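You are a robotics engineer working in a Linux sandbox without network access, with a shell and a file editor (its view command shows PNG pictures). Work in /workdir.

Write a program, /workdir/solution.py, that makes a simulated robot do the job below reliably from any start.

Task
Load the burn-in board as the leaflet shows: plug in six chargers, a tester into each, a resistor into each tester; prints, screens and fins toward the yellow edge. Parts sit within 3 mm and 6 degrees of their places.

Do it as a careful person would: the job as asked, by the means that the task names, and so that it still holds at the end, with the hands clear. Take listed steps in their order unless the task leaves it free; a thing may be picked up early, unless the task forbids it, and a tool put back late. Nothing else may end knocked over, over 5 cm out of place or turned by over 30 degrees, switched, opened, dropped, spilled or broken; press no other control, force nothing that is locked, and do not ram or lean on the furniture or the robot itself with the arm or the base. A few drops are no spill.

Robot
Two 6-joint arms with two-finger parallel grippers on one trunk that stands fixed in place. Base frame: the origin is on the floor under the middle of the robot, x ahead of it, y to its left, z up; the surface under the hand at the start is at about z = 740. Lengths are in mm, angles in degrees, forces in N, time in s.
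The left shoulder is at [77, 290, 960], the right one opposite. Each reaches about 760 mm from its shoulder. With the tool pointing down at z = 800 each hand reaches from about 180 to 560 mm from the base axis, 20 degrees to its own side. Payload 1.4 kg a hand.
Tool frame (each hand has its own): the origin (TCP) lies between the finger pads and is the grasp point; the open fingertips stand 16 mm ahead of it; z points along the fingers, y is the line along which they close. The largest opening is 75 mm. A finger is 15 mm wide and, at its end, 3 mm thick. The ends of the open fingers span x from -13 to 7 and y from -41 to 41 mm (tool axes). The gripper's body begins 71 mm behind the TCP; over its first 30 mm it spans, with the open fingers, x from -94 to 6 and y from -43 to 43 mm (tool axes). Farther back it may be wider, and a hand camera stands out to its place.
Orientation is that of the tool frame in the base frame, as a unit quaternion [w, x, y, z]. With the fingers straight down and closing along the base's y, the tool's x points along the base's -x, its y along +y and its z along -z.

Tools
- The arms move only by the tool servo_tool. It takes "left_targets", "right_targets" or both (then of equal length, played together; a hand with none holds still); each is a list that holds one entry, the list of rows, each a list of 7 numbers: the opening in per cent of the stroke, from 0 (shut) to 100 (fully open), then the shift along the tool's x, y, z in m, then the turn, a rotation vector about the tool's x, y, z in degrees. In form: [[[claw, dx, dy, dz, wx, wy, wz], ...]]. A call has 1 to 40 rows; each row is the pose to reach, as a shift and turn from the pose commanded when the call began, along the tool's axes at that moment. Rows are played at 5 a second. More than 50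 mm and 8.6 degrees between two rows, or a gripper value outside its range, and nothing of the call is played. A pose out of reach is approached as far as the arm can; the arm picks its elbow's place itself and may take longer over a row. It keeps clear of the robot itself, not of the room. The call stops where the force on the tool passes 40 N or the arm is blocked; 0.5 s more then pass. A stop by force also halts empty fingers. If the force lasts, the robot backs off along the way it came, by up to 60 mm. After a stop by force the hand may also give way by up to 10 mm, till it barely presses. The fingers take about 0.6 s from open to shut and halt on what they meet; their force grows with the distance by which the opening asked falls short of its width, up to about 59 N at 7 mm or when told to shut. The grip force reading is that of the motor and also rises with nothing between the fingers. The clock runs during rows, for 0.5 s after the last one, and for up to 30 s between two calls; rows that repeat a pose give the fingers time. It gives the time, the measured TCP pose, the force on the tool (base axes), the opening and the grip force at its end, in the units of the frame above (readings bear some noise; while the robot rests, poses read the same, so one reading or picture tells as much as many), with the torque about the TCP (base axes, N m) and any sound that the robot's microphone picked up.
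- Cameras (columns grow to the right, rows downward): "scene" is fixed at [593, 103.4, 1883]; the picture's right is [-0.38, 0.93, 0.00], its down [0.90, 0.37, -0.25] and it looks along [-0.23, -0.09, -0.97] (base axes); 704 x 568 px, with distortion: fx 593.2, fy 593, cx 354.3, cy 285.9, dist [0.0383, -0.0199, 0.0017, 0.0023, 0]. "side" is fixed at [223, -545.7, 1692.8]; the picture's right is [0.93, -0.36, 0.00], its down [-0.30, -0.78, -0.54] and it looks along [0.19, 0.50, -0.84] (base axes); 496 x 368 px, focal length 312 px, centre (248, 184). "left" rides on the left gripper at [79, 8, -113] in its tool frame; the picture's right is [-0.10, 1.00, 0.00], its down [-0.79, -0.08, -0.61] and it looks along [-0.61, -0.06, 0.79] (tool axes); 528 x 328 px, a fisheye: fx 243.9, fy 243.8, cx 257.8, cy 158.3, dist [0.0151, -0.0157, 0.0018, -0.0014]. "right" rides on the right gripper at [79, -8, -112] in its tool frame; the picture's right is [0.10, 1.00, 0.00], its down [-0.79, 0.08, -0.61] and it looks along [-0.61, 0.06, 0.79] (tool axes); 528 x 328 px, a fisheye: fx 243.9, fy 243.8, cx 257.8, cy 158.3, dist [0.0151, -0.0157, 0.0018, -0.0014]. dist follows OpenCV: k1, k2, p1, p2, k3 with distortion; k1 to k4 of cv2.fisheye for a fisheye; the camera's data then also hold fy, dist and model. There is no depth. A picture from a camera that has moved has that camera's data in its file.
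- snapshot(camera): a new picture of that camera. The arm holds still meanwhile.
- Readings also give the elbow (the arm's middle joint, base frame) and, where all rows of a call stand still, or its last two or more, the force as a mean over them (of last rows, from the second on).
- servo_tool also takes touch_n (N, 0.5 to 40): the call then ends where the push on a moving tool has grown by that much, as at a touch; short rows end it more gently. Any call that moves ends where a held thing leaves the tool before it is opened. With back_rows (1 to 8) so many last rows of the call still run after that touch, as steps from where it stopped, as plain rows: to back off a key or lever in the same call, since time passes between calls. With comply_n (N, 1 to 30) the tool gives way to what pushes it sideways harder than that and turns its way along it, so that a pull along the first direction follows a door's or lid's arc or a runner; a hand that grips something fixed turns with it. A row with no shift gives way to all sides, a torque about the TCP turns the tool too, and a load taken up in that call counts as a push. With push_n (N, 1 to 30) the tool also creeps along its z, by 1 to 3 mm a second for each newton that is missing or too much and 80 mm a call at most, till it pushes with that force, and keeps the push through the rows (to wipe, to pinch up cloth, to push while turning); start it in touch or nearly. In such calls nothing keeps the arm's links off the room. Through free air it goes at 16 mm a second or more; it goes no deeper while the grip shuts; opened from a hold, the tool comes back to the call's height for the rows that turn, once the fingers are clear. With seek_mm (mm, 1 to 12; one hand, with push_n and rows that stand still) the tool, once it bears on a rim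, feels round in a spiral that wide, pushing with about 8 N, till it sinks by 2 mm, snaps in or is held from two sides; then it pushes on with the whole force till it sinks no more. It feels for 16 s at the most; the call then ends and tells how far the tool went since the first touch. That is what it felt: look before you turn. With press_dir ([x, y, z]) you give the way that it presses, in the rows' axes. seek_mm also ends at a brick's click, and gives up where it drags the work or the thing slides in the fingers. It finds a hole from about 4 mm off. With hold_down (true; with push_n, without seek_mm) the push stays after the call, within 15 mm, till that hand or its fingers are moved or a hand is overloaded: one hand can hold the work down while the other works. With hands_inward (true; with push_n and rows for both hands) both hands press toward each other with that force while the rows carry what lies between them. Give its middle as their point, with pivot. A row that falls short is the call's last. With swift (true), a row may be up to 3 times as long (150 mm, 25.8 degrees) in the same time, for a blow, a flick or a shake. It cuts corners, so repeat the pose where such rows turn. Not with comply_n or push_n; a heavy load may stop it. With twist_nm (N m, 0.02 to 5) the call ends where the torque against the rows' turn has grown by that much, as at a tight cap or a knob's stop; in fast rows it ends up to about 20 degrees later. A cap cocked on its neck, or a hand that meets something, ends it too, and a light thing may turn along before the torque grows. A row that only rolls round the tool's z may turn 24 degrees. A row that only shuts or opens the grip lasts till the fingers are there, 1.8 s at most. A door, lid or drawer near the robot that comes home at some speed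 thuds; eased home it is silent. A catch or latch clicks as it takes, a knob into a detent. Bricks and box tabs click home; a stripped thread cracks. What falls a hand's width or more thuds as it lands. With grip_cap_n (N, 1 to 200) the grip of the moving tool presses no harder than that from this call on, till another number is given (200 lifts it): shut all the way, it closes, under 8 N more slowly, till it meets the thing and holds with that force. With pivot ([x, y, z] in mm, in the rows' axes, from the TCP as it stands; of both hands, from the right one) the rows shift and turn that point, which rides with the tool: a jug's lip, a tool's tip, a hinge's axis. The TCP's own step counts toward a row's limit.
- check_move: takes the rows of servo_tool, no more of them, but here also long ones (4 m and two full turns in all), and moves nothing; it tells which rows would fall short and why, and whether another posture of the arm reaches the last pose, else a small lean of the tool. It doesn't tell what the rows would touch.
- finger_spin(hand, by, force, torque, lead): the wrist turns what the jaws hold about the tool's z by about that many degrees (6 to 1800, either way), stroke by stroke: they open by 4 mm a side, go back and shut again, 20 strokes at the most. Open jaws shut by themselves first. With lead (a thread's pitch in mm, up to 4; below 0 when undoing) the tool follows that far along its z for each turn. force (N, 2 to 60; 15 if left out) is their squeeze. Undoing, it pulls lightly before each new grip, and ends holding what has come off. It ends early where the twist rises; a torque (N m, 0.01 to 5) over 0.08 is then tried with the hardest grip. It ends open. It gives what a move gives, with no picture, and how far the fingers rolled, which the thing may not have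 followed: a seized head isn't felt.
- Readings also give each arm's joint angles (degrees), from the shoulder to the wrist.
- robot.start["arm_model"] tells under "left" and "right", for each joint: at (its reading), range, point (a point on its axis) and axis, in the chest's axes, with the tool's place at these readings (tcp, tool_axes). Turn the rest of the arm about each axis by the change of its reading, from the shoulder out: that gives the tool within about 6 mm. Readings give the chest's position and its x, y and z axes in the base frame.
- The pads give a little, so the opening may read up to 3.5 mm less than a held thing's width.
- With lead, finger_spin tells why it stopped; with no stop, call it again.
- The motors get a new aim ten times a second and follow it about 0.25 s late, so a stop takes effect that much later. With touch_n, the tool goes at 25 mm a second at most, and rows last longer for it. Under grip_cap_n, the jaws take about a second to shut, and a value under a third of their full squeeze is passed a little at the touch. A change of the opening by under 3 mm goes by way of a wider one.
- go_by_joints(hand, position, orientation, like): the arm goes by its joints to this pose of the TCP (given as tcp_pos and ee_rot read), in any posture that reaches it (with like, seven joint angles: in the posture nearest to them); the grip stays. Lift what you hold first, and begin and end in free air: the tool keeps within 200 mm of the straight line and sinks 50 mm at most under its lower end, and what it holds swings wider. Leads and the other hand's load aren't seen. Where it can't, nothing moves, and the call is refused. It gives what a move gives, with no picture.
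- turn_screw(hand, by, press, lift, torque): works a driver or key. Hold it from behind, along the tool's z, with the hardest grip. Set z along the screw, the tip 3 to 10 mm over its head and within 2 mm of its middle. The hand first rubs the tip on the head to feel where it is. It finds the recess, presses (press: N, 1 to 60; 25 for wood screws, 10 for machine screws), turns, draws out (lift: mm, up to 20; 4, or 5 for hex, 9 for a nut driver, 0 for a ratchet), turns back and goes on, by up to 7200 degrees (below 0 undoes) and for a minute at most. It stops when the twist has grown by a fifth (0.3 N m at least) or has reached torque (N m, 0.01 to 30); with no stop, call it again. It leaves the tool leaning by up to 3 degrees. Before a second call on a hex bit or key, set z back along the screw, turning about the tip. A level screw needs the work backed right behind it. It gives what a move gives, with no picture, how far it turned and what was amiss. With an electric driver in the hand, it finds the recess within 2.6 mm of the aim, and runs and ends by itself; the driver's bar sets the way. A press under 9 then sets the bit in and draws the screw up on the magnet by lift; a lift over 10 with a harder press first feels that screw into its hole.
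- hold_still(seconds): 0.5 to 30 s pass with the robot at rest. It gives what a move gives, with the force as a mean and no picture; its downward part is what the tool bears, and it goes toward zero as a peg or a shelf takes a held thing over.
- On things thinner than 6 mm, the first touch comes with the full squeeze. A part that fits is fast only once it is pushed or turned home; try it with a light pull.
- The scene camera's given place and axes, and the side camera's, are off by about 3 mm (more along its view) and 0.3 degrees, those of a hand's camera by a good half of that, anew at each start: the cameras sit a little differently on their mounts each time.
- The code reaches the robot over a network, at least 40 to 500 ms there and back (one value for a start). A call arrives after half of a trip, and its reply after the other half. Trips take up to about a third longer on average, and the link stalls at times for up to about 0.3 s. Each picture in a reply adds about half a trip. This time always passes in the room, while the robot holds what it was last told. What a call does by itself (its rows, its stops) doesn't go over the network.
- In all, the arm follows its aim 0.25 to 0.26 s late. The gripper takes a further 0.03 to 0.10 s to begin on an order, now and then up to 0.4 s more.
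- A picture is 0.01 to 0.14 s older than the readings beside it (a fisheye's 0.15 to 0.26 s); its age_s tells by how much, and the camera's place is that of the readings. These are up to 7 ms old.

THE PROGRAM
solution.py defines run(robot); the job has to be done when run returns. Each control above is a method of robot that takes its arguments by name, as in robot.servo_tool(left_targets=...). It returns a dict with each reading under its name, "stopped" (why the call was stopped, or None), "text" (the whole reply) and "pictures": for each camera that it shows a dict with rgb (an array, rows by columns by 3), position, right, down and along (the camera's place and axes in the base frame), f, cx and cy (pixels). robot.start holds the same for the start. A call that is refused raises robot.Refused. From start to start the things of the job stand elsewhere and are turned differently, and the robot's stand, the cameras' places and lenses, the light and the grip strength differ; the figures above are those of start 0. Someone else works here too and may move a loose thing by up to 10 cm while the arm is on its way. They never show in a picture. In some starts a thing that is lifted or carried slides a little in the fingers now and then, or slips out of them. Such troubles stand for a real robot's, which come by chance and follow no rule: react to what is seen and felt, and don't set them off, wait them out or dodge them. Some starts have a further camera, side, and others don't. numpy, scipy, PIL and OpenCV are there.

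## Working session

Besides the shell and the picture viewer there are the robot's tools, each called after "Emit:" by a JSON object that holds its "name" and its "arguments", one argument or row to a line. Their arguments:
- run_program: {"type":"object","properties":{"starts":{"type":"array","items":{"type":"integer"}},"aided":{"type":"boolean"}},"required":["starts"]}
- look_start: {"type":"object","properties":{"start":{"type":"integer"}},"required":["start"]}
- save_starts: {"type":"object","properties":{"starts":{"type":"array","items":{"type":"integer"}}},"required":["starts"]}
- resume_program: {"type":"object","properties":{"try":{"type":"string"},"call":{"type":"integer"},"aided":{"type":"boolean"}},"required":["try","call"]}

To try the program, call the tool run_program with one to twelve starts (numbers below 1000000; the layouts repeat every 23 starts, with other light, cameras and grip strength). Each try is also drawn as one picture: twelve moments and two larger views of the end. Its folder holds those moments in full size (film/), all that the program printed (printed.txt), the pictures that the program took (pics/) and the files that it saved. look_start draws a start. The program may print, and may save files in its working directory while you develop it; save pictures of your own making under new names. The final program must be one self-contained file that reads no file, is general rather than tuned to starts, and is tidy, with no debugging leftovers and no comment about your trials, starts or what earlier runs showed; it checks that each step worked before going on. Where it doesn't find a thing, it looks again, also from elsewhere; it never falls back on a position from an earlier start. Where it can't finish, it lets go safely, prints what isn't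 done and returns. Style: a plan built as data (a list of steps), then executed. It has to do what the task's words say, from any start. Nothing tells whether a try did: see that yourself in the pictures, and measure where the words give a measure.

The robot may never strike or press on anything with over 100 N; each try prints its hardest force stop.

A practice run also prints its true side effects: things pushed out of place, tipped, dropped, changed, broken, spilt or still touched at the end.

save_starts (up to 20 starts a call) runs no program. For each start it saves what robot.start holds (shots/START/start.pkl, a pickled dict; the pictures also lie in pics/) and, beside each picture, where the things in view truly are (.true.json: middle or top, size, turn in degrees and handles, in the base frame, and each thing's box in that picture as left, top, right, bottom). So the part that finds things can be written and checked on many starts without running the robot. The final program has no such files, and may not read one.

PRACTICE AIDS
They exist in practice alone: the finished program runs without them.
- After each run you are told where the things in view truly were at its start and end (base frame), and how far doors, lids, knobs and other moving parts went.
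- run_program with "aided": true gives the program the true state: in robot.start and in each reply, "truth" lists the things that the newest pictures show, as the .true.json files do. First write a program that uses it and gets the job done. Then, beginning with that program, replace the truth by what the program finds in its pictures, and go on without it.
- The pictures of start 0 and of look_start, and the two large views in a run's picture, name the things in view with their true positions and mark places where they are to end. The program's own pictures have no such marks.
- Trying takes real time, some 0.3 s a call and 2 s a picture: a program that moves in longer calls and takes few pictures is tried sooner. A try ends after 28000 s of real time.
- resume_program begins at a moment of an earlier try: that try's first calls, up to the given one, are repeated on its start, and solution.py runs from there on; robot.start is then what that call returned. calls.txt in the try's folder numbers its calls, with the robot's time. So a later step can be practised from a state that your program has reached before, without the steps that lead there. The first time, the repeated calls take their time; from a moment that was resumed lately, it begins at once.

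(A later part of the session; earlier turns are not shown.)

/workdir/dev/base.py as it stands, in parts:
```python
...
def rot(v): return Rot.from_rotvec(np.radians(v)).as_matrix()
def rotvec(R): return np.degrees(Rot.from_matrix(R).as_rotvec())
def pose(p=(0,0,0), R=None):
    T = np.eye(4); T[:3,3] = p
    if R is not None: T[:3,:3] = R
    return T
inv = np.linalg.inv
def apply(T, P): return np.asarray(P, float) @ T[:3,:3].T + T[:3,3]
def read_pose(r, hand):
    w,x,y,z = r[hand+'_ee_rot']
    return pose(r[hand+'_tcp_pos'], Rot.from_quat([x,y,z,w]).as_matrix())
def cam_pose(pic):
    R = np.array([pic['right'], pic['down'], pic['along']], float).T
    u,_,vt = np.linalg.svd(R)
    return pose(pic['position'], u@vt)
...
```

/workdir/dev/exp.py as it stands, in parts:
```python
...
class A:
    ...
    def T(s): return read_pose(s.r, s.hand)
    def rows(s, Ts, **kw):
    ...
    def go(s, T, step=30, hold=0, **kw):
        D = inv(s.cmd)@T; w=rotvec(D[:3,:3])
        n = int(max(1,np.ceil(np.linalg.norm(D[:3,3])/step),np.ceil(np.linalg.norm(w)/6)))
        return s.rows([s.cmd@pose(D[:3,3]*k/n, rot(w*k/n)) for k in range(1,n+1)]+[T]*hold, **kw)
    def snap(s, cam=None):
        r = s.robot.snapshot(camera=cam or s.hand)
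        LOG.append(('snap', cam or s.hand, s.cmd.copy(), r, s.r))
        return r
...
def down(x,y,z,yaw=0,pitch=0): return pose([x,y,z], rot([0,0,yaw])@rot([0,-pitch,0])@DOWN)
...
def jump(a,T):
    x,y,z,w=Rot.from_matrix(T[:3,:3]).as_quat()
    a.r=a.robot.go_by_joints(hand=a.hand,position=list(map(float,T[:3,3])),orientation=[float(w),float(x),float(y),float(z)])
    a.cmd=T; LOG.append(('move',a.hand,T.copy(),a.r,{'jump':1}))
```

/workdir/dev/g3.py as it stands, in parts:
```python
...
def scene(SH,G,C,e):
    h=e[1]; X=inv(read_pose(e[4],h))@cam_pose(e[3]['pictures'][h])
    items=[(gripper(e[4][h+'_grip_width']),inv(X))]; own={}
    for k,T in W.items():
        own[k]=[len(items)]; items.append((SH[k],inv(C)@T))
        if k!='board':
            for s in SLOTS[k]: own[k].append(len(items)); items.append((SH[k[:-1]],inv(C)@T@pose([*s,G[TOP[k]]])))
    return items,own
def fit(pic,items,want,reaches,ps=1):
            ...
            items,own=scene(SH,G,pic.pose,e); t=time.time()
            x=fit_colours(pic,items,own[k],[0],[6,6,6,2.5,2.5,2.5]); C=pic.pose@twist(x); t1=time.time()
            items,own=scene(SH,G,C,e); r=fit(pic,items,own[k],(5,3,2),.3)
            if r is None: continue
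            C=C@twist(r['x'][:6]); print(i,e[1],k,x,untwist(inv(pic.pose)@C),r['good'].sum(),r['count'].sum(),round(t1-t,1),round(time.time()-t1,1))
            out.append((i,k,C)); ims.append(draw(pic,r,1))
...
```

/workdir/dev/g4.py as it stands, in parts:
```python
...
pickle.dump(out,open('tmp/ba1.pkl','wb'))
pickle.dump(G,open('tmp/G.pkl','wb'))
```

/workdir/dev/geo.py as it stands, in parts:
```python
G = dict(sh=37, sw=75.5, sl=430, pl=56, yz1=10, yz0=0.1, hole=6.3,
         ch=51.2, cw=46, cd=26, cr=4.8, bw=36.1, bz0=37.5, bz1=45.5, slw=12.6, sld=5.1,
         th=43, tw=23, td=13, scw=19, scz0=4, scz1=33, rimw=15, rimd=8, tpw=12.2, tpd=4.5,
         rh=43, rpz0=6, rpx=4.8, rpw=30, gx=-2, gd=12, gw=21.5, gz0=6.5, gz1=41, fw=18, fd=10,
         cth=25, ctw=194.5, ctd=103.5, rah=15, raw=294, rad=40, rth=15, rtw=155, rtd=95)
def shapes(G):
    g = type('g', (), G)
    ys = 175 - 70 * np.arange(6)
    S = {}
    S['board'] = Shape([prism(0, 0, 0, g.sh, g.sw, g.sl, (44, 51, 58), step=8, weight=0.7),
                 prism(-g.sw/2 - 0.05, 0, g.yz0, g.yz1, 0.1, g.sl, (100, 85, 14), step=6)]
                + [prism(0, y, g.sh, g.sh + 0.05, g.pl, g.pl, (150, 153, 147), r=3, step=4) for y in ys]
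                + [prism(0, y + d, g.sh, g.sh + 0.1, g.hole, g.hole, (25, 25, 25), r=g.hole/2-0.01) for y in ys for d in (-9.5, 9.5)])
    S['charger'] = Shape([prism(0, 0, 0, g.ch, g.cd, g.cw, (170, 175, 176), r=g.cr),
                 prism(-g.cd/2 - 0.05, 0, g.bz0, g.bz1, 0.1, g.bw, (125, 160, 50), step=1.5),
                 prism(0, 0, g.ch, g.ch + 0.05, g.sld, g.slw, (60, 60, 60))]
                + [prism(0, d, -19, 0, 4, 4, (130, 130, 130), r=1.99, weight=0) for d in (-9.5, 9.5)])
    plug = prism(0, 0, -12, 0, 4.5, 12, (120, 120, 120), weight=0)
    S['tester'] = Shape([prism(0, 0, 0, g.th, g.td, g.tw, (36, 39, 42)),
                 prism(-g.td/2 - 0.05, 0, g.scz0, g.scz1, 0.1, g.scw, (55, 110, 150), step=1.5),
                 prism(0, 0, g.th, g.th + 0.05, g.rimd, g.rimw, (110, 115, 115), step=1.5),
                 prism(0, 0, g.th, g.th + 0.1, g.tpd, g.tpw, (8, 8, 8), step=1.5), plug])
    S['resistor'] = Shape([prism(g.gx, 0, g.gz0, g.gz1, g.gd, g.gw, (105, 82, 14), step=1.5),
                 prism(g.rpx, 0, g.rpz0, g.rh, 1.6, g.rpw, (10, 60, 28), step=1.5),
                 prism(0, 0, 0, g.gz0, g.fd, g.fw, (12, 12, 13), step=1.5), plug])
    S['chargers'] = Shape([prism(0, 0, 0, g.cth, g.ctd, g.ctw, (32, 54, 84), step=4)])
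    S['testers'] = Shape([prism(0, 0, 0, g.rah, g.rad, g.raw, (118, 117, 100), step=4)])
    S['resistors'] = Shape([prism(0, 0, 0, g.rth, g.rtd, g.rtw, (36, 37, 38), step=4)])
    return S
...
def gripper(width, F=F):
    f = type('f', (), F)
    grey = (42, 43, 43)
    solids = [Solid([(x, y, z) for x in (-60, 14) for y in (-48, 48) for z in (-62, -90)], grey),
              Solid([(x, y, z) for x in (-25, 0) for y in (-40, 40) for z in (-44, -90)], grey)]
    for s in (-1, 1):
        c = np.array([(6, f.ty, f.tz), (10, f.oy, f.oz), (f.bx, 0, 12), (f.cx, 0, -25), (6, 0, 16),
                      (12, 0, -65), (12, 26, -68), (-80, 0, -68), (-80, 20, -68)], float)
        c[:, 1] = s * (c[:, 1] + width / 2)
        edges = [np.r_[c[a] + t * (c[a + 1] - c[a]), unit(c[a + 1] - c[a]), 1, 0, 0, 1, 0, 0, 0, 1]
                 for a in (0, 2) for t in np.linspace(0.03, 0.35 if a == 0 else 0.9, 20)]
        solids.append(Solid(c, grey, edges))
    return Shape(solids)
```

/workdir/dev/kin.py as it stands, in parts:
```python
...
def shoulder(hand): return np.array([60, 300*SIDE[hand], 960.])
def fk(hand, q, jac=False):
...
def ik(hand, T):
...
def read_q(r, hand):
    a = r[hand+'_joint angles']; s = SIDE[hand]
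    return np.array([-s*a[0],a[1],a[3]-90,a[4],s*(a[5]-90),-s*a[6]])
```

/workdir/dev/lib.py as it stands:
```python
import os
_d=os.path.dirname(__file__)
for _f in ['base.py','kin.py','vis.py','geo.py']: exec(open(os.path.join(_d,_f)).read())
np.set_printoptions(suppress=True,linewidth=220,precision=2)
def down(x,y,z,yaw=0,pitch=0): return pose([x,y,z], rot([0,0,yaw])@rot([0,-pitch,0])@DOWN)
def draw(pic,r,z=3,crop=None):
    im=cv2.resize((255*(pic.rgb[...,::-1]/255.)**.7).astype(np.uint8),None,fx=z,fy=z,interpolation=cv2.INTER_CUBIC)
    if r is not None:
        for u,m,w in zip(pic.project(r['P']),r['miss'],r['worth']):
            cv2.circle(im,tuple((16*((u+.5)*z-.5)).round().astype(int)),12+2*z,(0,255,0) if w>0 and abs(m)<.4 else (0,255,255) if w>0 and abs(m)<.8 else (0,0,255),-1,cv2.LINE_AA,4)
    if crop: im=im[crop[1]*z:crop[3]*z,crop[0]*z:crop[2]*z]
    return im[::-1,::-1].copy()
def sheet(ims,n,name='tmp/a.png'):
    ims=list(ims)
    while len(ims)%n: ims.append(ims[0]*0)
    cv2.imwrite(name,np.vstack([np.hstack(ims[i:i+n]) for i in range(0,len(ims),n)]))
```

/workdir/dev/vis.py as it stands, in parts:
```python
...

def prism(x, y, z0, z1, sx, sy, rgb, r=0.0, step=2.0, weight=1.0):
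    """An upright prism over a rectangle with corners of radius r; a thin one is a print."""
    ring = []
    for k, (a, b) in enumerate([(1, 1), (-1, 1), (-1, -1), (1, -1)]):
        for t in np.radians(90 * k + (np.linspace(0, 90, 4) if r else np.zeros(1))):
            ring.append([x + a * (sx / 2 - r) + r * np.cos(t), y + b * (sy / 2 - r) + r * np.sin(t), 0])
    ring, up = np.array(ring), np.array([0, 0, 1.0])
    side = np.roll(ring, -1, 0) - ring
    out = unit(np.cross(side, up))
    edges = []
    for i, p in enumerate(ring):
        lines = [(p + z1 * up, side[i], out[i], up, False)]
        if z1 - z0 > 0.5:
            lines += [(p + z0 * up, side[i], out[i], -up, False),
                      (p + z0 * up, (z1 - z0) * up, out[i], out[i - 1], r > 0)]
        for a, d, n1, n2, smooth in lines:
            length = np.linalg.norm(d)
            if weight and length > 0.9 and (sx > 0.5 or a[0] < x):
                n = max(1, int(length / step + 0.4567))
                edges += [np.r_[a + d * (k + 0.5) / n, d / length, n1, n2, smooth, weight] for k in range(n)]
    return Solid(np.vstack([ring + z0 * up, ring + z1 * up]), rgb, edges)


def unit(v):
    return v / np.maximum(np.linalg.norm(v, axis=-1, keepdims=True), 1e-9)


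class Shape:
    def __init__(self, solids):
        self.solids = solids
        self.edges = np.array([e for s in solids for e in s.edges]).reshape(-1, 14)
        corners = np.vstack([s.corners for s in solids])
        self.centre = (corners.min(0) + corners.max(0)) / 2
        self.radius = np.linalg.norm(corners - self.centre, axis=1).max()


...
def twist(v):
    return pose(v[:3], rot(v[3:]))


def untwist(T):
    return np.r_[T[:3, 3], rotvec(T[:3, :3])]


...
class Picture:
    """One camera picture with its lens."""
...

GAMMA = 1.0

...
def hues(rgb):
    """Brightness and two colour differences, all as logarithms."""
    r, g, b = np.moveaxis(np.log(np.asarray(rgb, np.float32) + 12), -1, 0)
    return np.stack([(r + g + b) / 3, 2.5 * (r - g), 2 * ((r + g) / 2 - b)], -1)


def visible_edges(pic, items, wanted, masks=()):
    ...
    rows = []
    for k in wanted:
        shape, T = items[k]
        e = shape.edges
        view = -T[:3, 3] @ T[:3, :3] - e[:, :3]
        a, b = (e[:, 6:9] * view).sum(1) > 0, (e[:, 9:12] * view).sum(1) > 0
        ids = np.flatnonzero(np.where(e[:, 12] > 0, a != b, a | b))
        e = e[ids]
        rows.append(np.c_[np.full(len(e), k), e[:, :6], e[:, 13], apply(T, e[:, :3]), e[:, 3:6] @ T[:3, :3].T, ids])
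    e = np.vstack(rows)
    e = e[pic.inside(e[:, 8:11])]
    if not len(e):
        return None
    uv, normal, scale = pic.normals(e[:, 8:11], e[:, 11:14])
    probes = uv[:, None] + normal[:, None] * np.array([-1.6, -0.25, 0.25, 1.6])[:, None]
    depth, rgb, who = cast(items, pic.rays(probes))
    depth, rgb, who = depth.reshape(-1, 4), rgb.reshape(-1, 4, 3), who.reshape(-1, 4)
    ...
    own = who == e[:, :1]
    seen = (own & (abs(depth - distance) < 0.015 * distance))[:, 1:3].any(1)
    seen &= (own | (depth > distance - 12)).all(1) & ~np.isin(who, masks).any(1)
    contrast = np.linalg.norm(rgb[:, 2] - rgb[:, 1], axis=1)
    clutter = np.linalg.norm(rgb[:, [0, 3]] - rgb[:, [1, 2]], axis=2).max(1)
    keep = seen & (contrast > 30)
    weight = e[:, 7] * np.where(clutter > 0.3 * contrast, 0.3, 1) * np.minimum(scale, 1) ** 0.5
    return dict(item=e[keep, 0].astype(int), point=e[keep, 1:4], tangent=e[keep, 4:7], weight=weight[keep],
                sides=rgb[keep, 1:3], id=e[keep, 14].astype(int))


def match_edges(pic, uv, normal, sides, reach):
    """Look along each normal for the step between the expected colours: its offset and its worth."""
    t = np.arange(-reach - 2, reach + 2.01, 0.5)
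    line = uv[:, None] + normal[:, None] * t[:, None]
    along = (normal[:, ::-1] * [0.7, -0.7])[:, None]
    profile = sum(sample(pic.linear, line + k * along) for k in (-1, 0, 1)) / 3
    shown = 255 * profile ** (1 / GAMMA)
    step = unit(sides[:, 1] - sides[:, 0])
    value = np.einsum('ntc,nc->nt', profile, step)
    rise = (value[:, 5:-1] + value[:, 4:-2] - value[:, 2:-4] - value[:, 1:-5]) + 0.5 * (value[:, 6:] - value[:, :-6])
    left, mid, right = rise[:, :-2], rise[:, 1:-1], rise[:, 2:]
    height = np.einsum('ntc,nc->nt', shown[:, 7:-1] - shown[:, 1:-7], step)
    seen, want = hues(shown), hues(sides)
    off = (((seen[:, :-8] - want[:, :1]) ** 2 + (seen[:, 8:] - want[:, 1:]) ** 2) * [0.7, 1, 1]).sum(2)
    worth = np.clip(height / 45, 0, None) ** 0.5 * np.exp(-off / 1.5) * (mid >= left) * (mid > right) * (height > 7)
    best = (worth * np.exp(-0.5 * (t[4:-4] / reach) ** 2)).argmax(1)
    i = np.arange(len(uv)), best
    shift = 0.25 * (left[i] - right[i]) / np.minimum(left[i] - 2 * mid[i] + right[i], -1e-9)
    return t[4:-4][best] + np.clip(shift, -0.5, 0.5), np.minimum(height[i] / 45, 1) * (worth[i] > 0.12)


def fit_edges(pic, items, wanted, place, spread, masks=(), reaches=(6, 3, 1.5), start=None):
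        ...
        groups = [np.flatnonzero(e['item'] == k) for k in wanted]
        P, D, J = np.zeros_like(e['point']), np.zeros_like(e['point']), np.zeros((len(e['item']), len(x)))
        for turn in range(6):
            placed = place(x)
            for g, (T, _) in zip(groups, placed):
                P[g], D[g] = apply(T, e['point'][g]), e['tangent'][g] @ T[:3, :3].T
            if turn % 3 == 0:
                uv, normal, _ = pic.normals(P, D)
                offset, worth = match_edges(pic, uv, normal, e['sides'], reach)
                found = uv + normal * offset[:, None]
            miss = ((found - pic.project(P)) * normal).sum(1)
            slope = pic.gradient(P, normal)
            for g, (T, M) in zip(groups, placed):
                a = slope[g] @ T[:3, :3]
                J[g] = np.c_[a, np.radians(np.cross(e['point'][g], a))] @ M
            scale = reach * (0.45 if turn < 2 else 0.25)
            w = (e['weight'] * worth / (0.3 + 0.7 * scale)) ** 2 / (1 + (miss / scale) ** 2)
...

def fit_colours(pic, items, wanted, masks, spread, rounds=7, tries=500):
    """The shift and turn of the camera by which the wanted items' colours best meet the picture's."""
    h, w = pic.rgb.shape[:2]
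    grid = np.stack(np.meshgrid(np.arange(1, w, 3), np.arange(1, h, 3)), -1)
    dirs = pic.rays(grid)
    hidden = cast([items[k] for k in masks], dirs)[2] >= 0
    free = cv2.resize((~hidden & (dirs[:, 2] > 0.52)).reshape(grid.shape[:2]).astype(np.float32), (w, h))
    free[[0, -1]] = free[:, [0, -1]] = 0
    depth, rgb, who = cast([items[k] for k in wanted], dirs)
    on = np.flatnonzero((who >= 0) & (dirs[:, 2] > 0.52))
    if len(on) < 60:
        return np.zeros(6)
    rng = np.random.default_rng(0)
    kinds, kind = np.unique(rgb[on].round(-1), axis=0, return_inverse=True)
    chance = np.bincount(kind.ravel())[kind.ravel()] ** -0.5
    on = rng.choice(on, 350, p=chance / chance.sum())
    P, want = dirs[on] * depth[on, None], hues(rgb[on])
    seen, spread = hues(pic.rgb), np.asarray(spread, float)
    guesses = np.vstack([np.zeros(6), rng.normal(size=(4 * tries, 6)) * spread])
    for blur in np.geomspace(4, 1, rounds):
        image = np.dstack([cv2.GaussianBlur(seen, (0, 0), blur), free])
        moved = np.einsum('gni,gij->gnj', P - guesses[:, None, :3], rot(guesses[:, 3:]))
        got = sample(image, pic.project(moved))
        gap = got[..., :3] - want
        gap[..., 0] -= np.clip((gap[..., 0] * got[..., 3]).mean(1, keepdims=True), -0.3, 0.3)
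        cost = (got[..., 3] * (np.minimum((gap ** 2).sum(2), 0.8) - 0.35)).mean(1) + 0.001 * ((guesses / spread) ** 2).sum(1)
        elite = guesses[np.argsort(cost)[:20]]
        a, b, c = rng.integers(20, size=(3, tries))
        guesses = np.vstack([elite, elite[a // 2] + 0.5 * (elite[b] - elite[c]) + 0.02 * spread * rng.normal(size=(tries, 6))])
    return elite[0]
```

View /workdir/tmp/a.png

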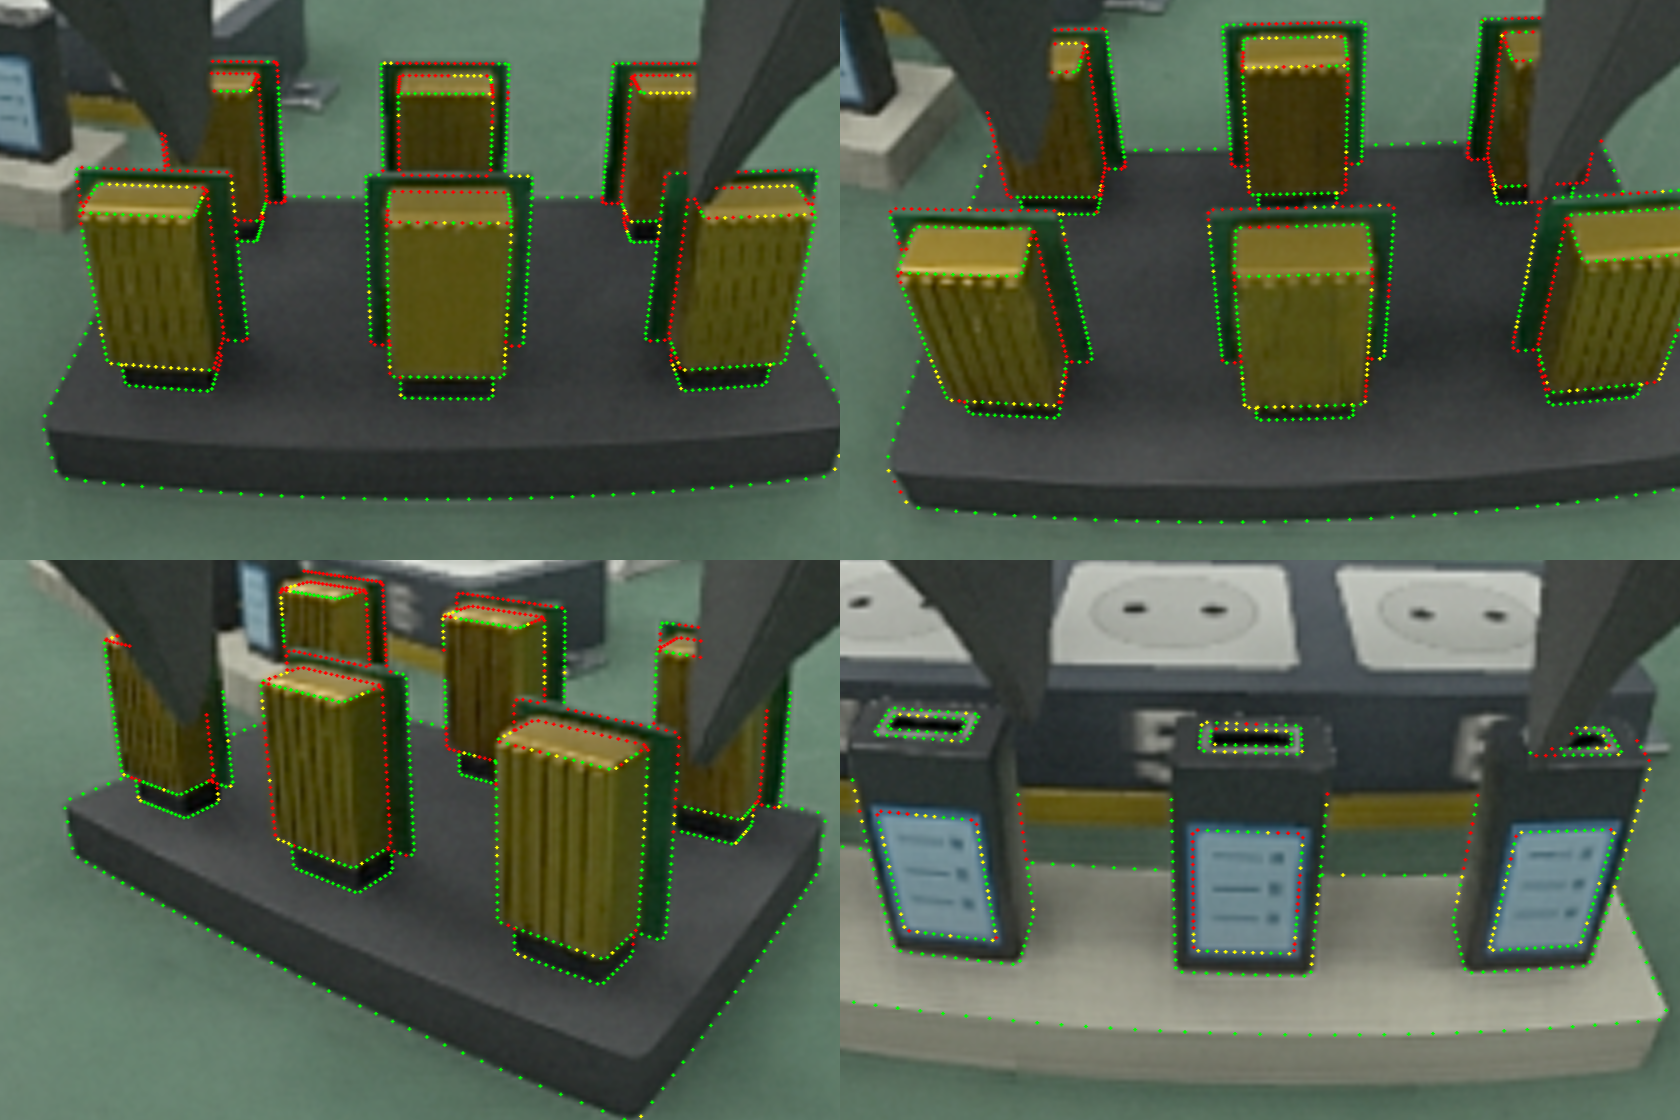

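```bash
cd /workdir; python3 - <<'E'
s=open('dev/vis.py').read()
s=s.replace("r=0.0, step=2.0, weight=1.0):","r=0.0, step=2.0, weight=1.0, channels=(1, 1, 1)):")
s=s.replace("n1, n2, smooth, weight] for","n1, n2, smooth, weight, channels] for")
s=s.replace("reshape(-1, 14)","reshape(-1, 17)")
s=s.replace("e[:, 3:6] @ T[:3, :3].T, ids])","e[:, 3:6] @ T[:3, :3].T, ids, e[:, 14:]])")
s=s.replace("id=e[keep, 14].astype(int))","id=e[keep, 14].astype(int), channels=e[keep, 15:])")
s=s.replace("def match_edges(pic, uv, normal, sides, reach):","def match_edges(pic, uv, normal, sides, channels, reach):")
s=s.replace("step = unit(sides[:, 1] - sides[:, 0])","step = unit((sides[:, 1] - sides[:, 0]) * channels)")
s=s.replace("e['sides'], reach)","e['sides'], e['channels'], reach)")
s=s.replace("np.float32) + 12)","np.float32) + 25)").replace("GAMMA = 1.0","GAMMA = 1.7").replace("np.exp(-off / 1.5)","np.exp(-off / 1.2)").replace("(worth[i] > 0.12)","(worth[i] > 0.08)")
s=s.replace("def fit_colours(pic, items, wanted, masks, spread, rounds=7, tries=500):","def fit_colours(pic, items, wanted, masks, pivot, spread, rounds=8, tries=400):")
s=s.replace("P - guesses[:, None, :3], rot(guesses[:, 3:]))","P - pivot - guesses[:, None, :3], rot(guesses[:, 3:])) + pivot")
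s=s.replace("return np.zeros(6)\n    rng","return np.eye(4)\n    rng").replace("return elite[0]","return pose(pivot) @ twist(elite[0]) @ pose(-pivot)")
s=s.replace("0.8) - 0.35)","0.5) - 0.22)")
open('dev/vis.py','w').write(s)
s=open('dev/geo.py').read()
s=s.replace("(55, 110, 150), step=1.5),","""(50, 100, 140), step=1.5, channels=(-5, 0, 1)),
                 prism(-g.td/2 - 0.1, 0, g.siz0, g.siz1, 0.1, g.siw, (125, 165, 185), step=1.5, channels=(1, 0, -0.15)),""")
s=s.replace("th=43, tw=23, td=13, scw=19, scz0=4, scz1=33,","th=44, tw=23, td=13, scw=19, scz0=4, scz1=33.3, siw=16, siz0=6, siz1=31.5,")
s=s.replace("1, 0, 0, 1, 0, 0, 0, 1]","1, 0, 0, 1, 0, 0, 0, 1, 1, 1, 1]").replace("(105, 82, 14)","(100, 80, 16)").replace("(10, 60, 28)","(10, 50, 24)")
open('dev/geo.py','w').write(s)
s=open('dev/g3.py').read()
s=s.replace("x=fit_colours(pic,items,own[k],[0],[6,6,6,2.5,2.5,2.5]); C=pic.pose@twist(x)","x=untwist(fit_colours(pic,items,own[k],[0],items[0][1][:3,3],[8,8,8,5,5,5])); C=pic.pose@twist(x)")
s=s.replace("print(i,e[1],k,x,untwist(inv(pic.pose)@C),","TT=C@items[0][1]; M=read_pose(e[4],e[1]); print(i,e[1][0],k[:3],'dp',(TT-M)[:3,3].round(1),'dw',rotvec(TT[:3,:3]@M[:3,:3].T).round(1),'tool',untwist(inv(M)@TT).round(1),'dq',(ik(e[1],TT)-ik(e[1],M)).round(1) if ik(e[1],TT) is not None else 0,").replace(",round(t1-t,1),round(time.time()-t1,1))",")")
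open('dev/g3.py','w').write(s)
E
python3 dev/g3.py | tr -s ' '; python3 dev/g4.py 1.7 | sed 's/np.float64//g'
```

```text
0 l cha dp [2.6 1. 2.2] dw [-2.7 3.2 -7.7] tool [-2.3 1.7 -2.1 3.7 2.3 7.6] dq [ 0.3 4.7 -8.2 7.2 -2.3 7.9] 1073 1199
1 l cha dp [ 1.7 -1.7 2.2] dw [-3.1 3.5 -7.8] tool [-2. -1.2 -2.2 3.8 2.6 7.9] dq [-0.1 4. -6.9 6.9 -2.3 7.9] 1056 1086
2 l cha dp [-5.4 1.6 -3.1] dw [-2.8 4.7 -7.6] tool [5.7 0.1 3. 4.1 3.7 7.6] dq [ 0.4 7.9 -13.8 11. -2.3 8. ] 884 934
3 l cha dp [-1.8 3.2 3.8] dw [-2.8 4. -7.5] tool [ 0.8 3.6 -3.7 1. 4.6 7.6] dq [ 0.5 4. -6.6 6.8 -2.1 8.2] 791 824
7 l boa dp [ 6.4 11. 10. ] dw [-0.3 1.6 -7.9] tool [-8.7 9.6 -9.6 1. 2.1 7.7] dq [ 1.3 6.7 -15.4 10.3 -1.8 9. ] 615 640
8 l boa dp [-0.6 15.7 -7.5] dw [ 4.4 5. -7.5] tool [ 2.4 16. 6.5 -0.6 4.8 8.8] dq [ 1.7 2.8 -4.7 6.2 -2.1 9.4] 374 429
9 l boa dp [-24.8 22.1 -29.7] dw [ 4.3 8.7 -8. ] tool [30.3 27. 18.3 -2.4 8.6 8.8] dq [ 1.1 6.6 -7.3 9.6 -1.6 9. ] 599 624
10 l boa dp [39.5 2.9 20.6] dw [ 13.2 -14.2 -3.6] tool [-44.3 -4.2 -3.4 -8.4 -15.3 9. ] dq [-3.1 0.4 -1.4 -9.1 15.5 8.9] 23 257
13 r res dp [2.6 1.3 0.3] dw [-0.7 2. -6.7] tool [-2.8 0.7 -0.4 0.1 1.9 6.8] dq [-0.3 2.7 -4. 3.2 -0.5 6.5] 740 1104
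14 r res dp [1.5 2.7 0.6] dw [-0.5 1.7 -6.6] tool [-2. 2.3 -0.5 0.1 1.6 6.6] dq [-0.1 2. -3. 2.6 -0.5 6.5] 677 1039
15 r res dp [3.1 0. 0.7] dw [-0.2 1.8 -6.8] tool [-3. -0.6 -0.7 -0.2 1.7 6.9] dq [-0.6 3. -5.1 3.9 -0.2 6.3] 508 1077
16 r res dp [ 4. -1.1 -1.6] dw [-0.9 1.6 -6.6] tool [-4.2 0.6 1.4 1.1 1.1 6.6] dq [-0.6 1.8 -2.3 1.9 -0.6 6. ] 442 661
17 r res dp [ 0.5 4.3 -2.4] dw [ 2.2 2.5 -6.3] tool [-0.3 4.1 2.8 -0. 2. 6.8] dq [ 0.2 1.9 -2.1 2.1 -0.5 6.7] 824 1006
18 r boa dp [ 6.4 -0.3 -1.2] dw [-1.4 1.1 -6.4] tool [-6.4 -0.4 1.2 1.4 0.8 6.4] dq [-0.4 5. -9.3 5.6 -1.1 6. ] 613 652
18 r tes dp [ 5.5 -2.9 -0.8] dw [-1.4 1. -6.4] tool [-5.5 -3. 0.7 1.4 0.8 6.4] dq [-0.7 3.9 -7.2 4.5 -1. 5.7] 1332 1597
19 r boa dp [-14.4 -3.3 -17.8] dw [-2.4 5.7 -6.2] tool [15.8 -4.3 16.3 2.9 5.3 6.3] dq 0 586 638
19 r tes dp [-15.1 -5.9 -17.2] dw [-2.4 5.8 -6.2] tool [16.5 -6.8 15.6 2.9 5.4 6.3] dq 0 1267 1588
20 r boa dp [ 1.4 -2.4 -3.6] dw [-0.6 0.9 -6.5] tool [-1. -2.7 3.5 1.4 0.5 6.4] dq 0 683 739
20 r tes dp [ 0.7 -5. -3.1] dw [-0.6 1. -6.5] tool [-0.4 -5.2 2.8 1.3 0.5 6.4] dq [-0.7 2.2 -3.7 2.5 -1. 5.7] 1174 1577
21 r boa dp [ 1.3 -2.7 -3.8] dw [-0.7 1. -6.5] tool [-0.8 -3. 3.7 1.5 0.5 6.4] dq 0 670 718
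21 r tes dp [ 0.5 -5.3 -3.4] dw [-0.6 1. -6.5] tool [-0.1 -5.6 3. 1.4 0.6 6.4] dq [-0.7 1.2 -1.6 1.4 -1. 5.7] 1180 1568
23 l cha dp [ 1.4 -3.9 -5.4] dw [ 1.3 2.3 -7.5] tool [ 1.1 -3.5 5.8 3.7 2.4 6.6] dq [-0.5 2.7 -3.3 4.5 -1.8 7.2] 1106 1136
24 l cha dp [-2. 0.5 -9.6] dw [ 2.6 4.9 -7.4] tool [7.3 0.9 6.4 1.9 4.4 7.9] dq [ 0.1 3. -3.5 4.9 -2. 7.8] 650 807
25 l cha dp [ 5.9 -8.4 -0.9] dw [-0.9 -1.2 -6.3] tool [-7.2 -1.8 7.2 3.8 -1.5 5. ] dq [-0.7 2.4 -3.1 4. -2.7 6.5] 736 961
26 l cha dp [ 0.2 -1.6 -3.3] dw [ 0.2 2.3 -7.6] tool [ 1. -1.5 3.3 3.8 2.2 6.6] dq [ 0. 2.6 -3.7 5. -2.4 7.5] 1069 1100
29 l boa dp [ 2.1 17.4 -9.2] dw [ 6.6 4. -7.3] tool [ 4.5 17.7 7.8 -0.2 4.3 9.6] dq [ 1.5 4.5 -8.4 7.8 -2.2 9.6] 610 628
30 l boa dp [ 3. 20.8 -7.5] dw [ 5.7 4.7 -7.4] tool [ 1.4 20.6 8.5 -1.2 4.5 9.4] dq [ 1.9 3.6 -5.9 6.5 -1.7 9.7] 529 554
30 l tes dp [ 2.5 18.2 -7.2] dw [ 5.8 4.9 -7.4] tool [ 1.6 18. 7.9 -1.2 4.7 9.4] dq [ 1.6 4.2 -7.2 7.5 -1.7 9.4] 1084 1453
31 l boa dp [ 4.7 20.3 -10.3] dw [ 6.9 4.4 -7.1] tool [ 3. 20.2 11.2 -1.1 4.3 9.8] dq [ 2.1 2.7 -4. 5.1 -2. 10. ] 342 376
31 l tes dp [ 2.9 17.8 -8.7] dw [ 7. 5.1 -6.9] tool [ 3.4 17.7 8.8 -1.3 5.1 9.7] dq [ 1.8 3.1 -5.4 7.1 -2.1 9.4] 864 1256
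32 l boa dp [ 4.6 15.1 -8.8] dw [ 4.8 1.9 -7.5] tool [ 8.7 15. 4.9 1.7 4.2 7.9] dq [ 1.6 2.7 -4.2 5.9 -2. 9.4] 442 474
32 l tes dp [ 3.5 13.2 -7.2] dw [ 5. 2.7 -7.4] tool [ 7.7 12.8 3.7 1.9 5. 7.6] dq [ 1.4 3. -5.4 7.6 -2. 9. ] 357 522
33 l boa dp [ 0.8 15. -2.9] dw [ 3.5 4. -8.2] tool [ 1.1 15.1 2.4 -0.1 4.4 8.7] dq [ 1.4 3.8 -6.9 7.1 -1.9 9.5] 541 571
33 l tes dp [-0.7 12.5 -1.8] dw [ 3.7 3.8 -8.1] tool [ 1.9 12.4 0.9 -0.4 4.2 8.7] dq [ 0.9 3.7 -6.9 7.1 -1.5 9.1] 1172 1516
34 l boa dp [ 6.6 17.6 -16.5] dw [ 9. 4.2 -5.6] tool [10.4 17.5 14.5 -0.1 4.2 10.6] dq [ 1.9 2.8 -3.8 4.9 -2.6 9.7] 510 524
36 l boa dp [ 0.9 16.5 -7.8] dw [ 5.2 4.3 -7.3] tool [ 3.9 16.6 6.6 0.1 4.4 8.9] dq [ 1.5 4.1 -7.4 7.3 -2.1 9.3] 628 645
37 r res dp [ 0.3 2.2 -2.2] dw [ 2.3 2.2 -6.6] tool [0.2 2.1 2.3 0.3 1.8 7.1] dq [-0.1 1.8 -1.9 1.8 -0.8 6.8] 990 1237
38 r res dp [ 1.2 4.9 -2.9] dw [ 3.4 2.6 -5.8] tool [-0.2 4.6 3.6 0.1 1.9 6.9] dq [ 0.4 1.7 -2.1 2.2 -0.9 6.9] 826 1000
39 r res dp [ 0.5 2.5 -1.7] dw [ 2.3 2. -6.5] tool [-0.3 2.3 2. -0.1 1.5 7. ] dq [-0.3 1.5 -2. 2. -0.2 6.6] 849 1082
40 r res dp [ 3.4 -0.9 -3. ] dw [ 3.1 0.4 -5.8] tool [-0.8 0.2 4.6 1.5 1.4 6.3] dq [-0.6 1.5 -2. 2.2 -0.5 6.2] 637 950
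41 r res dp [-1.3 7.5 -1.9] dw [ 3.3 5.1 -5. ] tool [-2.6 5.9 4.4 -1.5 0.8 7.6] dq [ 0.9 1.5 -2.1 2.1 -0.4 7.4] 719 919
42 r res dp [ 0.7 1.8 -1.9] dw [ 2.9 2.9 -6.1] tool [0.1 1.5 2.2 0.1 2.1 7.1] dq [-0.2 1.8 -2.9 3.3 -0.5 6.5] 797 1054
45 r boa dp [ 5.3 -1.3 -3.6] dw [ 1.9 1.4 -5.4] tool [-2.2 -1.5 6. 1.6 1.3 5.6] dq [-0.5 3.2 -5.7 4.3 -0.6 5.5] 554 564
46 r boa dp [ 3.6 0.6 -3.4] dw [ 1.2 1.1 -5.9] tool [-1.5 0.8 4.7 1.8 1.3 5.7] dq [-0.2 2. -3. 2.9 -1.1 6. ] 507 527
46 r tes dp [ 3.6 -2.3 -3.3] dw [ 1.3 1.6 -5.9] tool [-1.7 -2.1 4.7 1.7 1.8 5.7] dq [-0.7 2.1 -3.3 3.5 -0.5 5.6] 1030 1369
47 r tes dp [ 0.2 -0.2 -3. ] dw [ 1.5 4.3 -6.1] tool [ 1.6 -0.2 2.5 0.3 3. 7. ] dq [-0.2 2.1 -3.8 4.5 -1. 6.3] 780 1267
48 r tes dp [ 4.2 -2.4 -4.1] dw [ 2. 1.9 -5.9] tool [-1.6 -2.5 5.6 1.1 1.8 6.1] dq [-0.9 2.3 -3. 2.6 -0.2 5.6] 1036 1493
0 bias 0.12 {'chargers': ((0.116), (0.95)), 'board': ((0.109), (0.95)), 'resistors': ((0.347), (0.72)), 'testers': ((0.373), (0.74))}
0 cha 0.9; 1 cha 0.97; 2 cha 0.95; 3 cha 0.96; 7 boa 0.97; 9 boa 0.97; 13 res 0.69; 14 res 0.71; 15 res 0.55; 17 res 0.83; 18 boa 0.94; 18 tes 0.92; 19 boa 0.93; 19 tes 0.88; 23 cha 0.97; 26 cha 0.96; 29 boa 0.97; 30 boa 0.95; 30 tes 0.91; 31 boa 0.9; 31 tes 0.84; 32 boa 0.93; 32 tes 0.88; 33 boa 0.94; 33 tes 0.89; 36 boa 0.98; 37 res 0.81; 38 res 0.84; 39 res 0.83; 40 res 0.68; 41 res 0.82; 45 boa 0.98; 46 boa 0.97; 46 tes 0.95; 47 tes 0.69; 7 bias 0.06 {'chargers': ((0.097), (0.95)), 'board': ((0.118), (0.95)), 'resistors': ((0.26), (0.75)), 'testers': ((0.201), (0.87))}
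{'sh': 37.27, 'sw': 75.46, 'sl': 429.29, 'pl': 55.82, 'yz1': 10.19, 'yz0': 0.12, 'hole': 6.4, 'ch': 51.19, 'cw': 45.89, 'cd': 25.96, 'cr': 4.77, 'bw': 36.15, 'bz0': 37.39, 'bz1': 45.54, 'slw': 12.7, 'sld': 5.15, 'th': 44.24, 'tw': 22.95, 'td': 13.0, 'scw': 17.76, 'scz0': 4.94, 'scz1': 32.55, 'siw': 15.13, 'siz0': 6.15, 'siz1': 31.0, 'rimw': 15.03, 'rimd': 7.73, 'tpw': 12.12, 'tpd': 4.38, 'rh': 43.57, 'rpz0': 6.14, 'rpx': 4.53, 'rpw': 30.0, 'gx': -2.15, 'gd': 11.08, 'gw': 21.25, 'gz0': 7.45, 'gz1': 41.4, 'fw': 17.7, 'fd': 10.53, 'cth': 24.84, 'ctw': 194.45, 'ctd': 103.53, 'rah': 15.17, 'raw': 295.39, 'rad': 39.91, 'rth': 14.84, 'rtw': 155.5, 'rtd': 95.33}
```

```bash
cd /workdir; python3 - <<'E'
import pickle,textwrap
G=pickle.load(open('tmp/G.pkl','rb'))
s=open('dev/geo.py').read(); i=s.index('def shapes')
open('dev/geo.py','w').write('G = dict('+'\n    '.join(textwrap.wrap(', '.join(f'{k}={v:.1f}' for k,v in G.items()),110))+')\n'+s[i:])
E
cat > dev/s1.py <<'E'
from g3 import *
LOG=pickle.load(open('runs/005_start0/log.pkl','rb'))
S=[e for e in LOG if e[0]=='snap' and e[1]=='left'][14:135]
C={(i,k):C for i,k,C in pickle.load(open('tmp/ba1.pkl','rb'))}[36,'board']
D=inv(cam_pose(S[0][3]['pictures']['left']))@C; SH=shapes(G); O=[]
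for e in S:
    pic=Picture(e[3]['pictures']['left']); C=pic.pose@D
    items,own=scene(SH,G,C,e); r=fit(pic,items,own['board'],(4,2,1.5)); C=C@twist(r['x'][:6]); D=inv(pic.pose)@C
    O.append((e[2],pic.pose,C,read_pose(e[4],'left')))
pickle.dump(O,open('tmp/sweep.pkl','wb'))
X=twist(np.mean([untwist(inv(o[3])@o[1]) for o in O],0)); q0=ik('left',O[0][0])
qr=np.array([ik('left',o[1]@inv(X)) for o in O]); qt=np.array([ik('left',o[2]@inv(X)) for o in O]); d=qt-qr; d-=d.mean(0)
E=np.array([untwist(X@inv(o[1])@o[2]@inv(X)) for o in O]); print('tool err',E.mean(0),E.std(0))
print('move after reply',np.array([untwist(inv(o[3])@o[1]@inv(X)) for o in O]).std(0))
for j in range(6):
    s=slice(20*j+1,20*j+21); print('j',j+1); print((qr-q0)[s,j]); print(d[s,j], d[s].std(0))
E
python3 dev/s1.py
```

```text
tool err [ 4.62 14.53  6.31  0.2   4.66  9.08] [0.62 1.   0.47 0.11 0.06 0.1 ]
move after reply [0.19 0.15 0.17 0.05 0.05 0.05]
j 1
[ 0.37  0.52  0.62  0.69  1.12  1.09  0.9   0.75  0.7   0.45  0.11 -0.13 -0.48 -0.8  -1.12 -1.09 -0.92 -0.79 -0.7  -0.48]
[ 0.16  0.   -0.1  -0.15 -0.16 -0.11  0.09  0.22  0.25  0.27  0.29  0.29  0.29  0.3   0.31  0.27  0.1  -0.03 -0.11 -0.13] [0.18 0.05 0.11 0.07 0.02 0.03]
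j 2
[-1.05 -0.92  0.13  0.26  0.38  0.4   0.31  0.32  0.34  0.3   0.34  0.21  0.23  0.19 -0.22 -0.17 -0.18 -0.13 -0.19 -0.26]
[-0.1  -0.19  0.02 -0.13 -0.12 -0.06  0.06  0.02  0.07  0.09  0.04  0.16  0.08  0.09  0.11 -0.01  0.02 -0.02  0.02  0.08] [0.01 0.09 0.18 0.13 0.02 0.01]
j 3
[-0.1   0.77  1.8   1.89  2.86  2.91  2.56  1.98  0.73  0.76  0.39 -0.89 -0.95 -1.44 -2.19 -2.41 -2.43 -1.32 -1.4  -0.46]
[ 0.08  0.04  0.26  0.37  0.42  0.37  0.17  0.27 -0.03  0.01 -0.03 -0.39 -0.32 -0.08 -0.63 -0.34 -0.31 -0.15 -0.06  0.13] [0.02 0.15 0.28 0.14 0.03 0.02]
j 4
[-0.01  0.02  0.31  0.85  1.21  1.56  1.62  1.51  1.5   1.04  0.77 -0.   -0.33 -1.33 -1.58 -1.63 -1.64 -1.63 -1.34 -1.07]
[ 0.02 -0.02 -0.2  -0.05 -0.08  0.07 -0.01  0.1   0.1   0.2  -0.    0.04  0.2   0.04  0.06 -0.01  0.05  0.05 -0.15  0.06] [0.02 0.05 0.1  0.1  0.03 0.02]
j 5
[-0.5  -0.03  0.42  1.07  1.91  1.9   1.86  1.75  1.68  1.35  0.83 -0.1  -0.36 -1.12 -1.6  -1.56 -1.51 -1.43 -1.37 -1.17]
[-0.04 -0.05 -0.04 -0.06 -0.05 -0.03  0.01  0.12  0.18  0.28  0.35  0.27  0.3   0.32  0.26  0.19  0.14  0.05 -0.01 -0.06] [0.03 0.04 0.09 0.07 0.15 0.02]
j 6
[ 0.21  0.36  1.03  1.64  2.27  2.22  2.13  1.59  1.13  0.63  0.12 -0.59 -1.12 -1.79 -2.3  -2.24 -2.18 -2.1  -1.21 -0.65]
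[-0.03 -0.07 -0.1  -0.09 -0.11 -0.06  0.03  0.08  0.04  0.04  0.04  0.09  0.04  0.07  0.06 -0.01 -0.06 -0.07 -0.11 -0.1 ] [0.04 0.05 0.12 0.08 0.02 0.07]
```

```bash
cd /workdir; cat > dev/e3.py <<'E'
def main(robot):
    L,R = A(robot,'left'),A(robot,'right')
    jump(R,down(270,-450,980)); jump(L,down(350,250,950,0,20))
    T0=down(590,75,860,0,35); L.go(T0,hold=2); L.snap()
    q0=ik('left',T0); rng=np.random.default_rng(0); I=np.eye(6)
    def play(tag,qs,pic=True):
        L.rows([fk('left',q) for q in qs]); 
        if pic: L.snap()
        LOG.append(('res',tag,qs[-1],L.r,LOG[-1] if pic else None))
    def ramp(a,b,n): return [a+(b-a)*k/n for k in range(1,n+1)]
    for j,amp,d in [(3,4.5,1.4),(3,6,1.4),(2,3.5,.6)]:
        for n in (1,3):
            for t in range(8):
                q=q0+I[j]*rng.uniform(-.4,.4); a=q-I[j]*amp
                play(f'j{j+1} amp{amp} n{n}',[a,a]+ramp(a,q,n)+[q,q,q-I[j]*d],False)
    for t in range(8):
        q=q0+I[0]*rng.uniform(-.2,.2); a=q-I[0]*2
        play('j1',[a,a]+ramp(a,q,3)+[q,q])
    for t in range(8):
        q=q+I[0]*.05; play('j1 creep',[q,q])
    play('centre',[q0+np.array([.8,2,1,1.6,1.5,1])*s for s in (1,1,-.9,-.9,.8,.8,-.7,-.7,.6,.6,0,0)])
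    for t in range(3):
        play('j2',ramp(q0+I[1]*3*(t>0),q0-I[1]*3,4)); play('j2',ramp(q0-I[1]*3,q0+I[1]*3,6))
    side=np.array([2,0,0,0,3.5,2.5])
    for tag,n,j2 in [('V1',3,0),('V2',8,0),('V3',3,6),('V4',6,6)]:
        for t in range(8):
            T=pose(rng.uniform(-2,2,3))@T0; q=ik('left',T); top=ik('left',pose([0,0,30])@T); a=top-side-I[1]*j2
            play(tag,ramp(ik('left',L.cmd),a,3)+[a]+ramp(a,top,3)+[top]+[ik('left',pose([0,0,30*(1-k/n)])@T) for k in range(1,n+1)]+[q])
E
cat dev/base.py dev/kin.py dev/exp.py dev/e3.py > solution.py
cat > dev/s2.py <<'E'
from g3 import *
import sys
LOG=pickle.load(open(sys.argv[1]+'/log.pkl','rb'))
e0=[e for e in LOG if e[0]=='snap'][0]; X=inv(read_pose(e0[4],'left'))@cam_pose(e0[3]['pictures']['left'])
D=inv(X)@twist(np.array([4.62,14.53,6.31,0.2,4.66,9.08]))@X; SH=shapes(G); O={}
tip=[25,0,35]
def polar(T):
    p=apply(T,tip)-shoulder('left'); r=np.hypot(*p[:2])
    return np.array([np.hypot(r-20,p[2]),np.arctan2(p[1],p[0])*575,r,p[2]])
for e in LOG:
    if e[0]!='res': continue
    c=polar(fk('left',e[2])); row=np.r_[polar(read_pose(e[3],'left'))-c,read_q(e[3],'left')-e[2]]
    if e[4]:
        pic=Picture(e[4][3]['pictures']['left']); C=pic.pose@D
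        items,own=scene(SH,G,C,e[4]); r=fit(pic,items,own['board'],(5,2,1.5)); C=C@twist(r['x'][:6])
        row=np.r_[row,polar(C@inv(X))-c]
    O.setdefault(e[1],[]).append(row)
for k,v in O.items():
    v=np.array(v); print(k,'read rho az r z',v[1:,:4].std(0),'q',v[1:,4:10].std(0),'true',v[1:,10:].std(0),'meanq',v[:,4:10].mean(0))
    print('   rho',v[:,0]); 
    if v.shape[1]>10: print('   true rho',v[:,10],'az',v[:,11])
E
```

```text
(no output)
```

Emit:
{"name": "run_program", "arguments": {
  "starts": [0],
  "aided": true
}}

```text
start 0: the program crashed; ended at 146 s after 85 calls; force stops 0; side effects: none; picture: runs/006_start0/film.png
truly, at the start (base frame, mm): new charger middle [476.0, 425.0, 780.0], turned -105.0 degrees; usb tester middle [507.0, 49.0, 771.0], turned -92.0 degrees; load resistor middle [415.0, -290.0, 771.0], turned -78.0 degrees; new charger middle [458.0, 359.0, 780.0], turned -105.0 degrees; usb tester middle [505.0, -1.0, 771.0], turned -92.0 degrees; load resistor middle [427.0, -343.0, 771.0], turned -78.0 degrees; new charger middle [441.0, 293.0, 780.0], turned -105.0 degrees; usb tester middle [504.0, -51.0, 771.0], turned -92.0 degrees; load resistor middle [439.0, -397.0, 771.0], turned -78.0 degrees; new charger middle [536.0, 409.0, 780.0], turned -105.0 degrees; usb tester middle [502.0, -101.0, 771.0], turned -92.0 degrees; load resistor middle [471.0, -277.0, 771.0], turned -78.0 degrees; new charger middle [518.0, 343.0, 780.0], turned -105.0 degrees; usb tester middle [500.0, -151.0, 771.0], turned -92.0 degrees; load resistor middle [483.0, -331.0, 771.0], turned -78.0 degrees; new charger middle [501.0, 277.0, 780.0], turned -105.0 degrees
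truly, at the end (base frame, mm): new charger middle [476.0, 425.0, 780.0], turned -105.0 degrees; usb tester middle [507.0, 49.0, 771.0], turned -92.0 degrees; load resistor middle [415.0, -290.0, 771.0], turned -78.0 degrees; new charger middle [458.0, 359.0, 780.0], turned -105.0 degrees; usb tester middle [505.0, -1.0, 771.0], turned -92.0 degrees; load resistor middle [427.0, -343.0, 771.0], turned -78.0 degrees; new charger middle [441.0, 293.0, 780.0], turned -105.0 degrees; usb tester middle [504.0, -51.0, 771.0], turned -92.0 degrees; load resistor middle [439.0, -397.0, 771.0], turned -78.0 degrees; new charger middle [536.0, 409.0, 780.0], turned -105.0 degrees; usb tester middle [502.0, -101.0, 771.0], turned -92.0 degrees; load resistor middle [471.0, -277.0, 771.0], turned -78.0 degrees; new charger middle [518.0, 343.0, 780.0], turned -105.0 degrees; usb tester middle [500.0, -151.0, 771.0], turned -92.0 degrees; load resistor middle [483.0, -331.0, 771.0], turned -78.0 degrees; new charger middle [501.0, 277.0, 780.0], turned -105.0 degrees
Traceback (most recent call last):
  File "solution.py", line 100, in run
    try: main(robot)
         ~~~~^^^^^^^
  File "solution.py", line 126, in main
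    play('centre',[q0+np.array([.8,2,1,1.6,1.5,1])*s for s in (1,1,-.9,-.9,.8,.8,-.7,-.7,.6,.6,0,0)])
    ~~~~^^^^^^^^^^^^^^^^^^^^^^^^^^^^^^^^^^^^^^^^^^^^^^^^^^^^^^^^^^^^^^^^^^^^^^^^^^^^^^^^^^^^^^^^^^^^^
  File "solution.py", line 112, in play
    L.rows([fk('left',q) for q in qs]);
    ~~~~~~^^^^^^^^^^^^^^^^^^^^^^^^^^^^
  File "solution.py", line 83, in rows
    s.r = s.robot.servo_tool(**{s.hand+'_targets':[rows]}, **kw)
          ~~~~~~~~~~~~~~~~~~^^^^^^^^^^^^^^^^^^^^^^^^^^^^^^^^^^^^
Refused: row 3 steps farther than a row can; nothing moved
```

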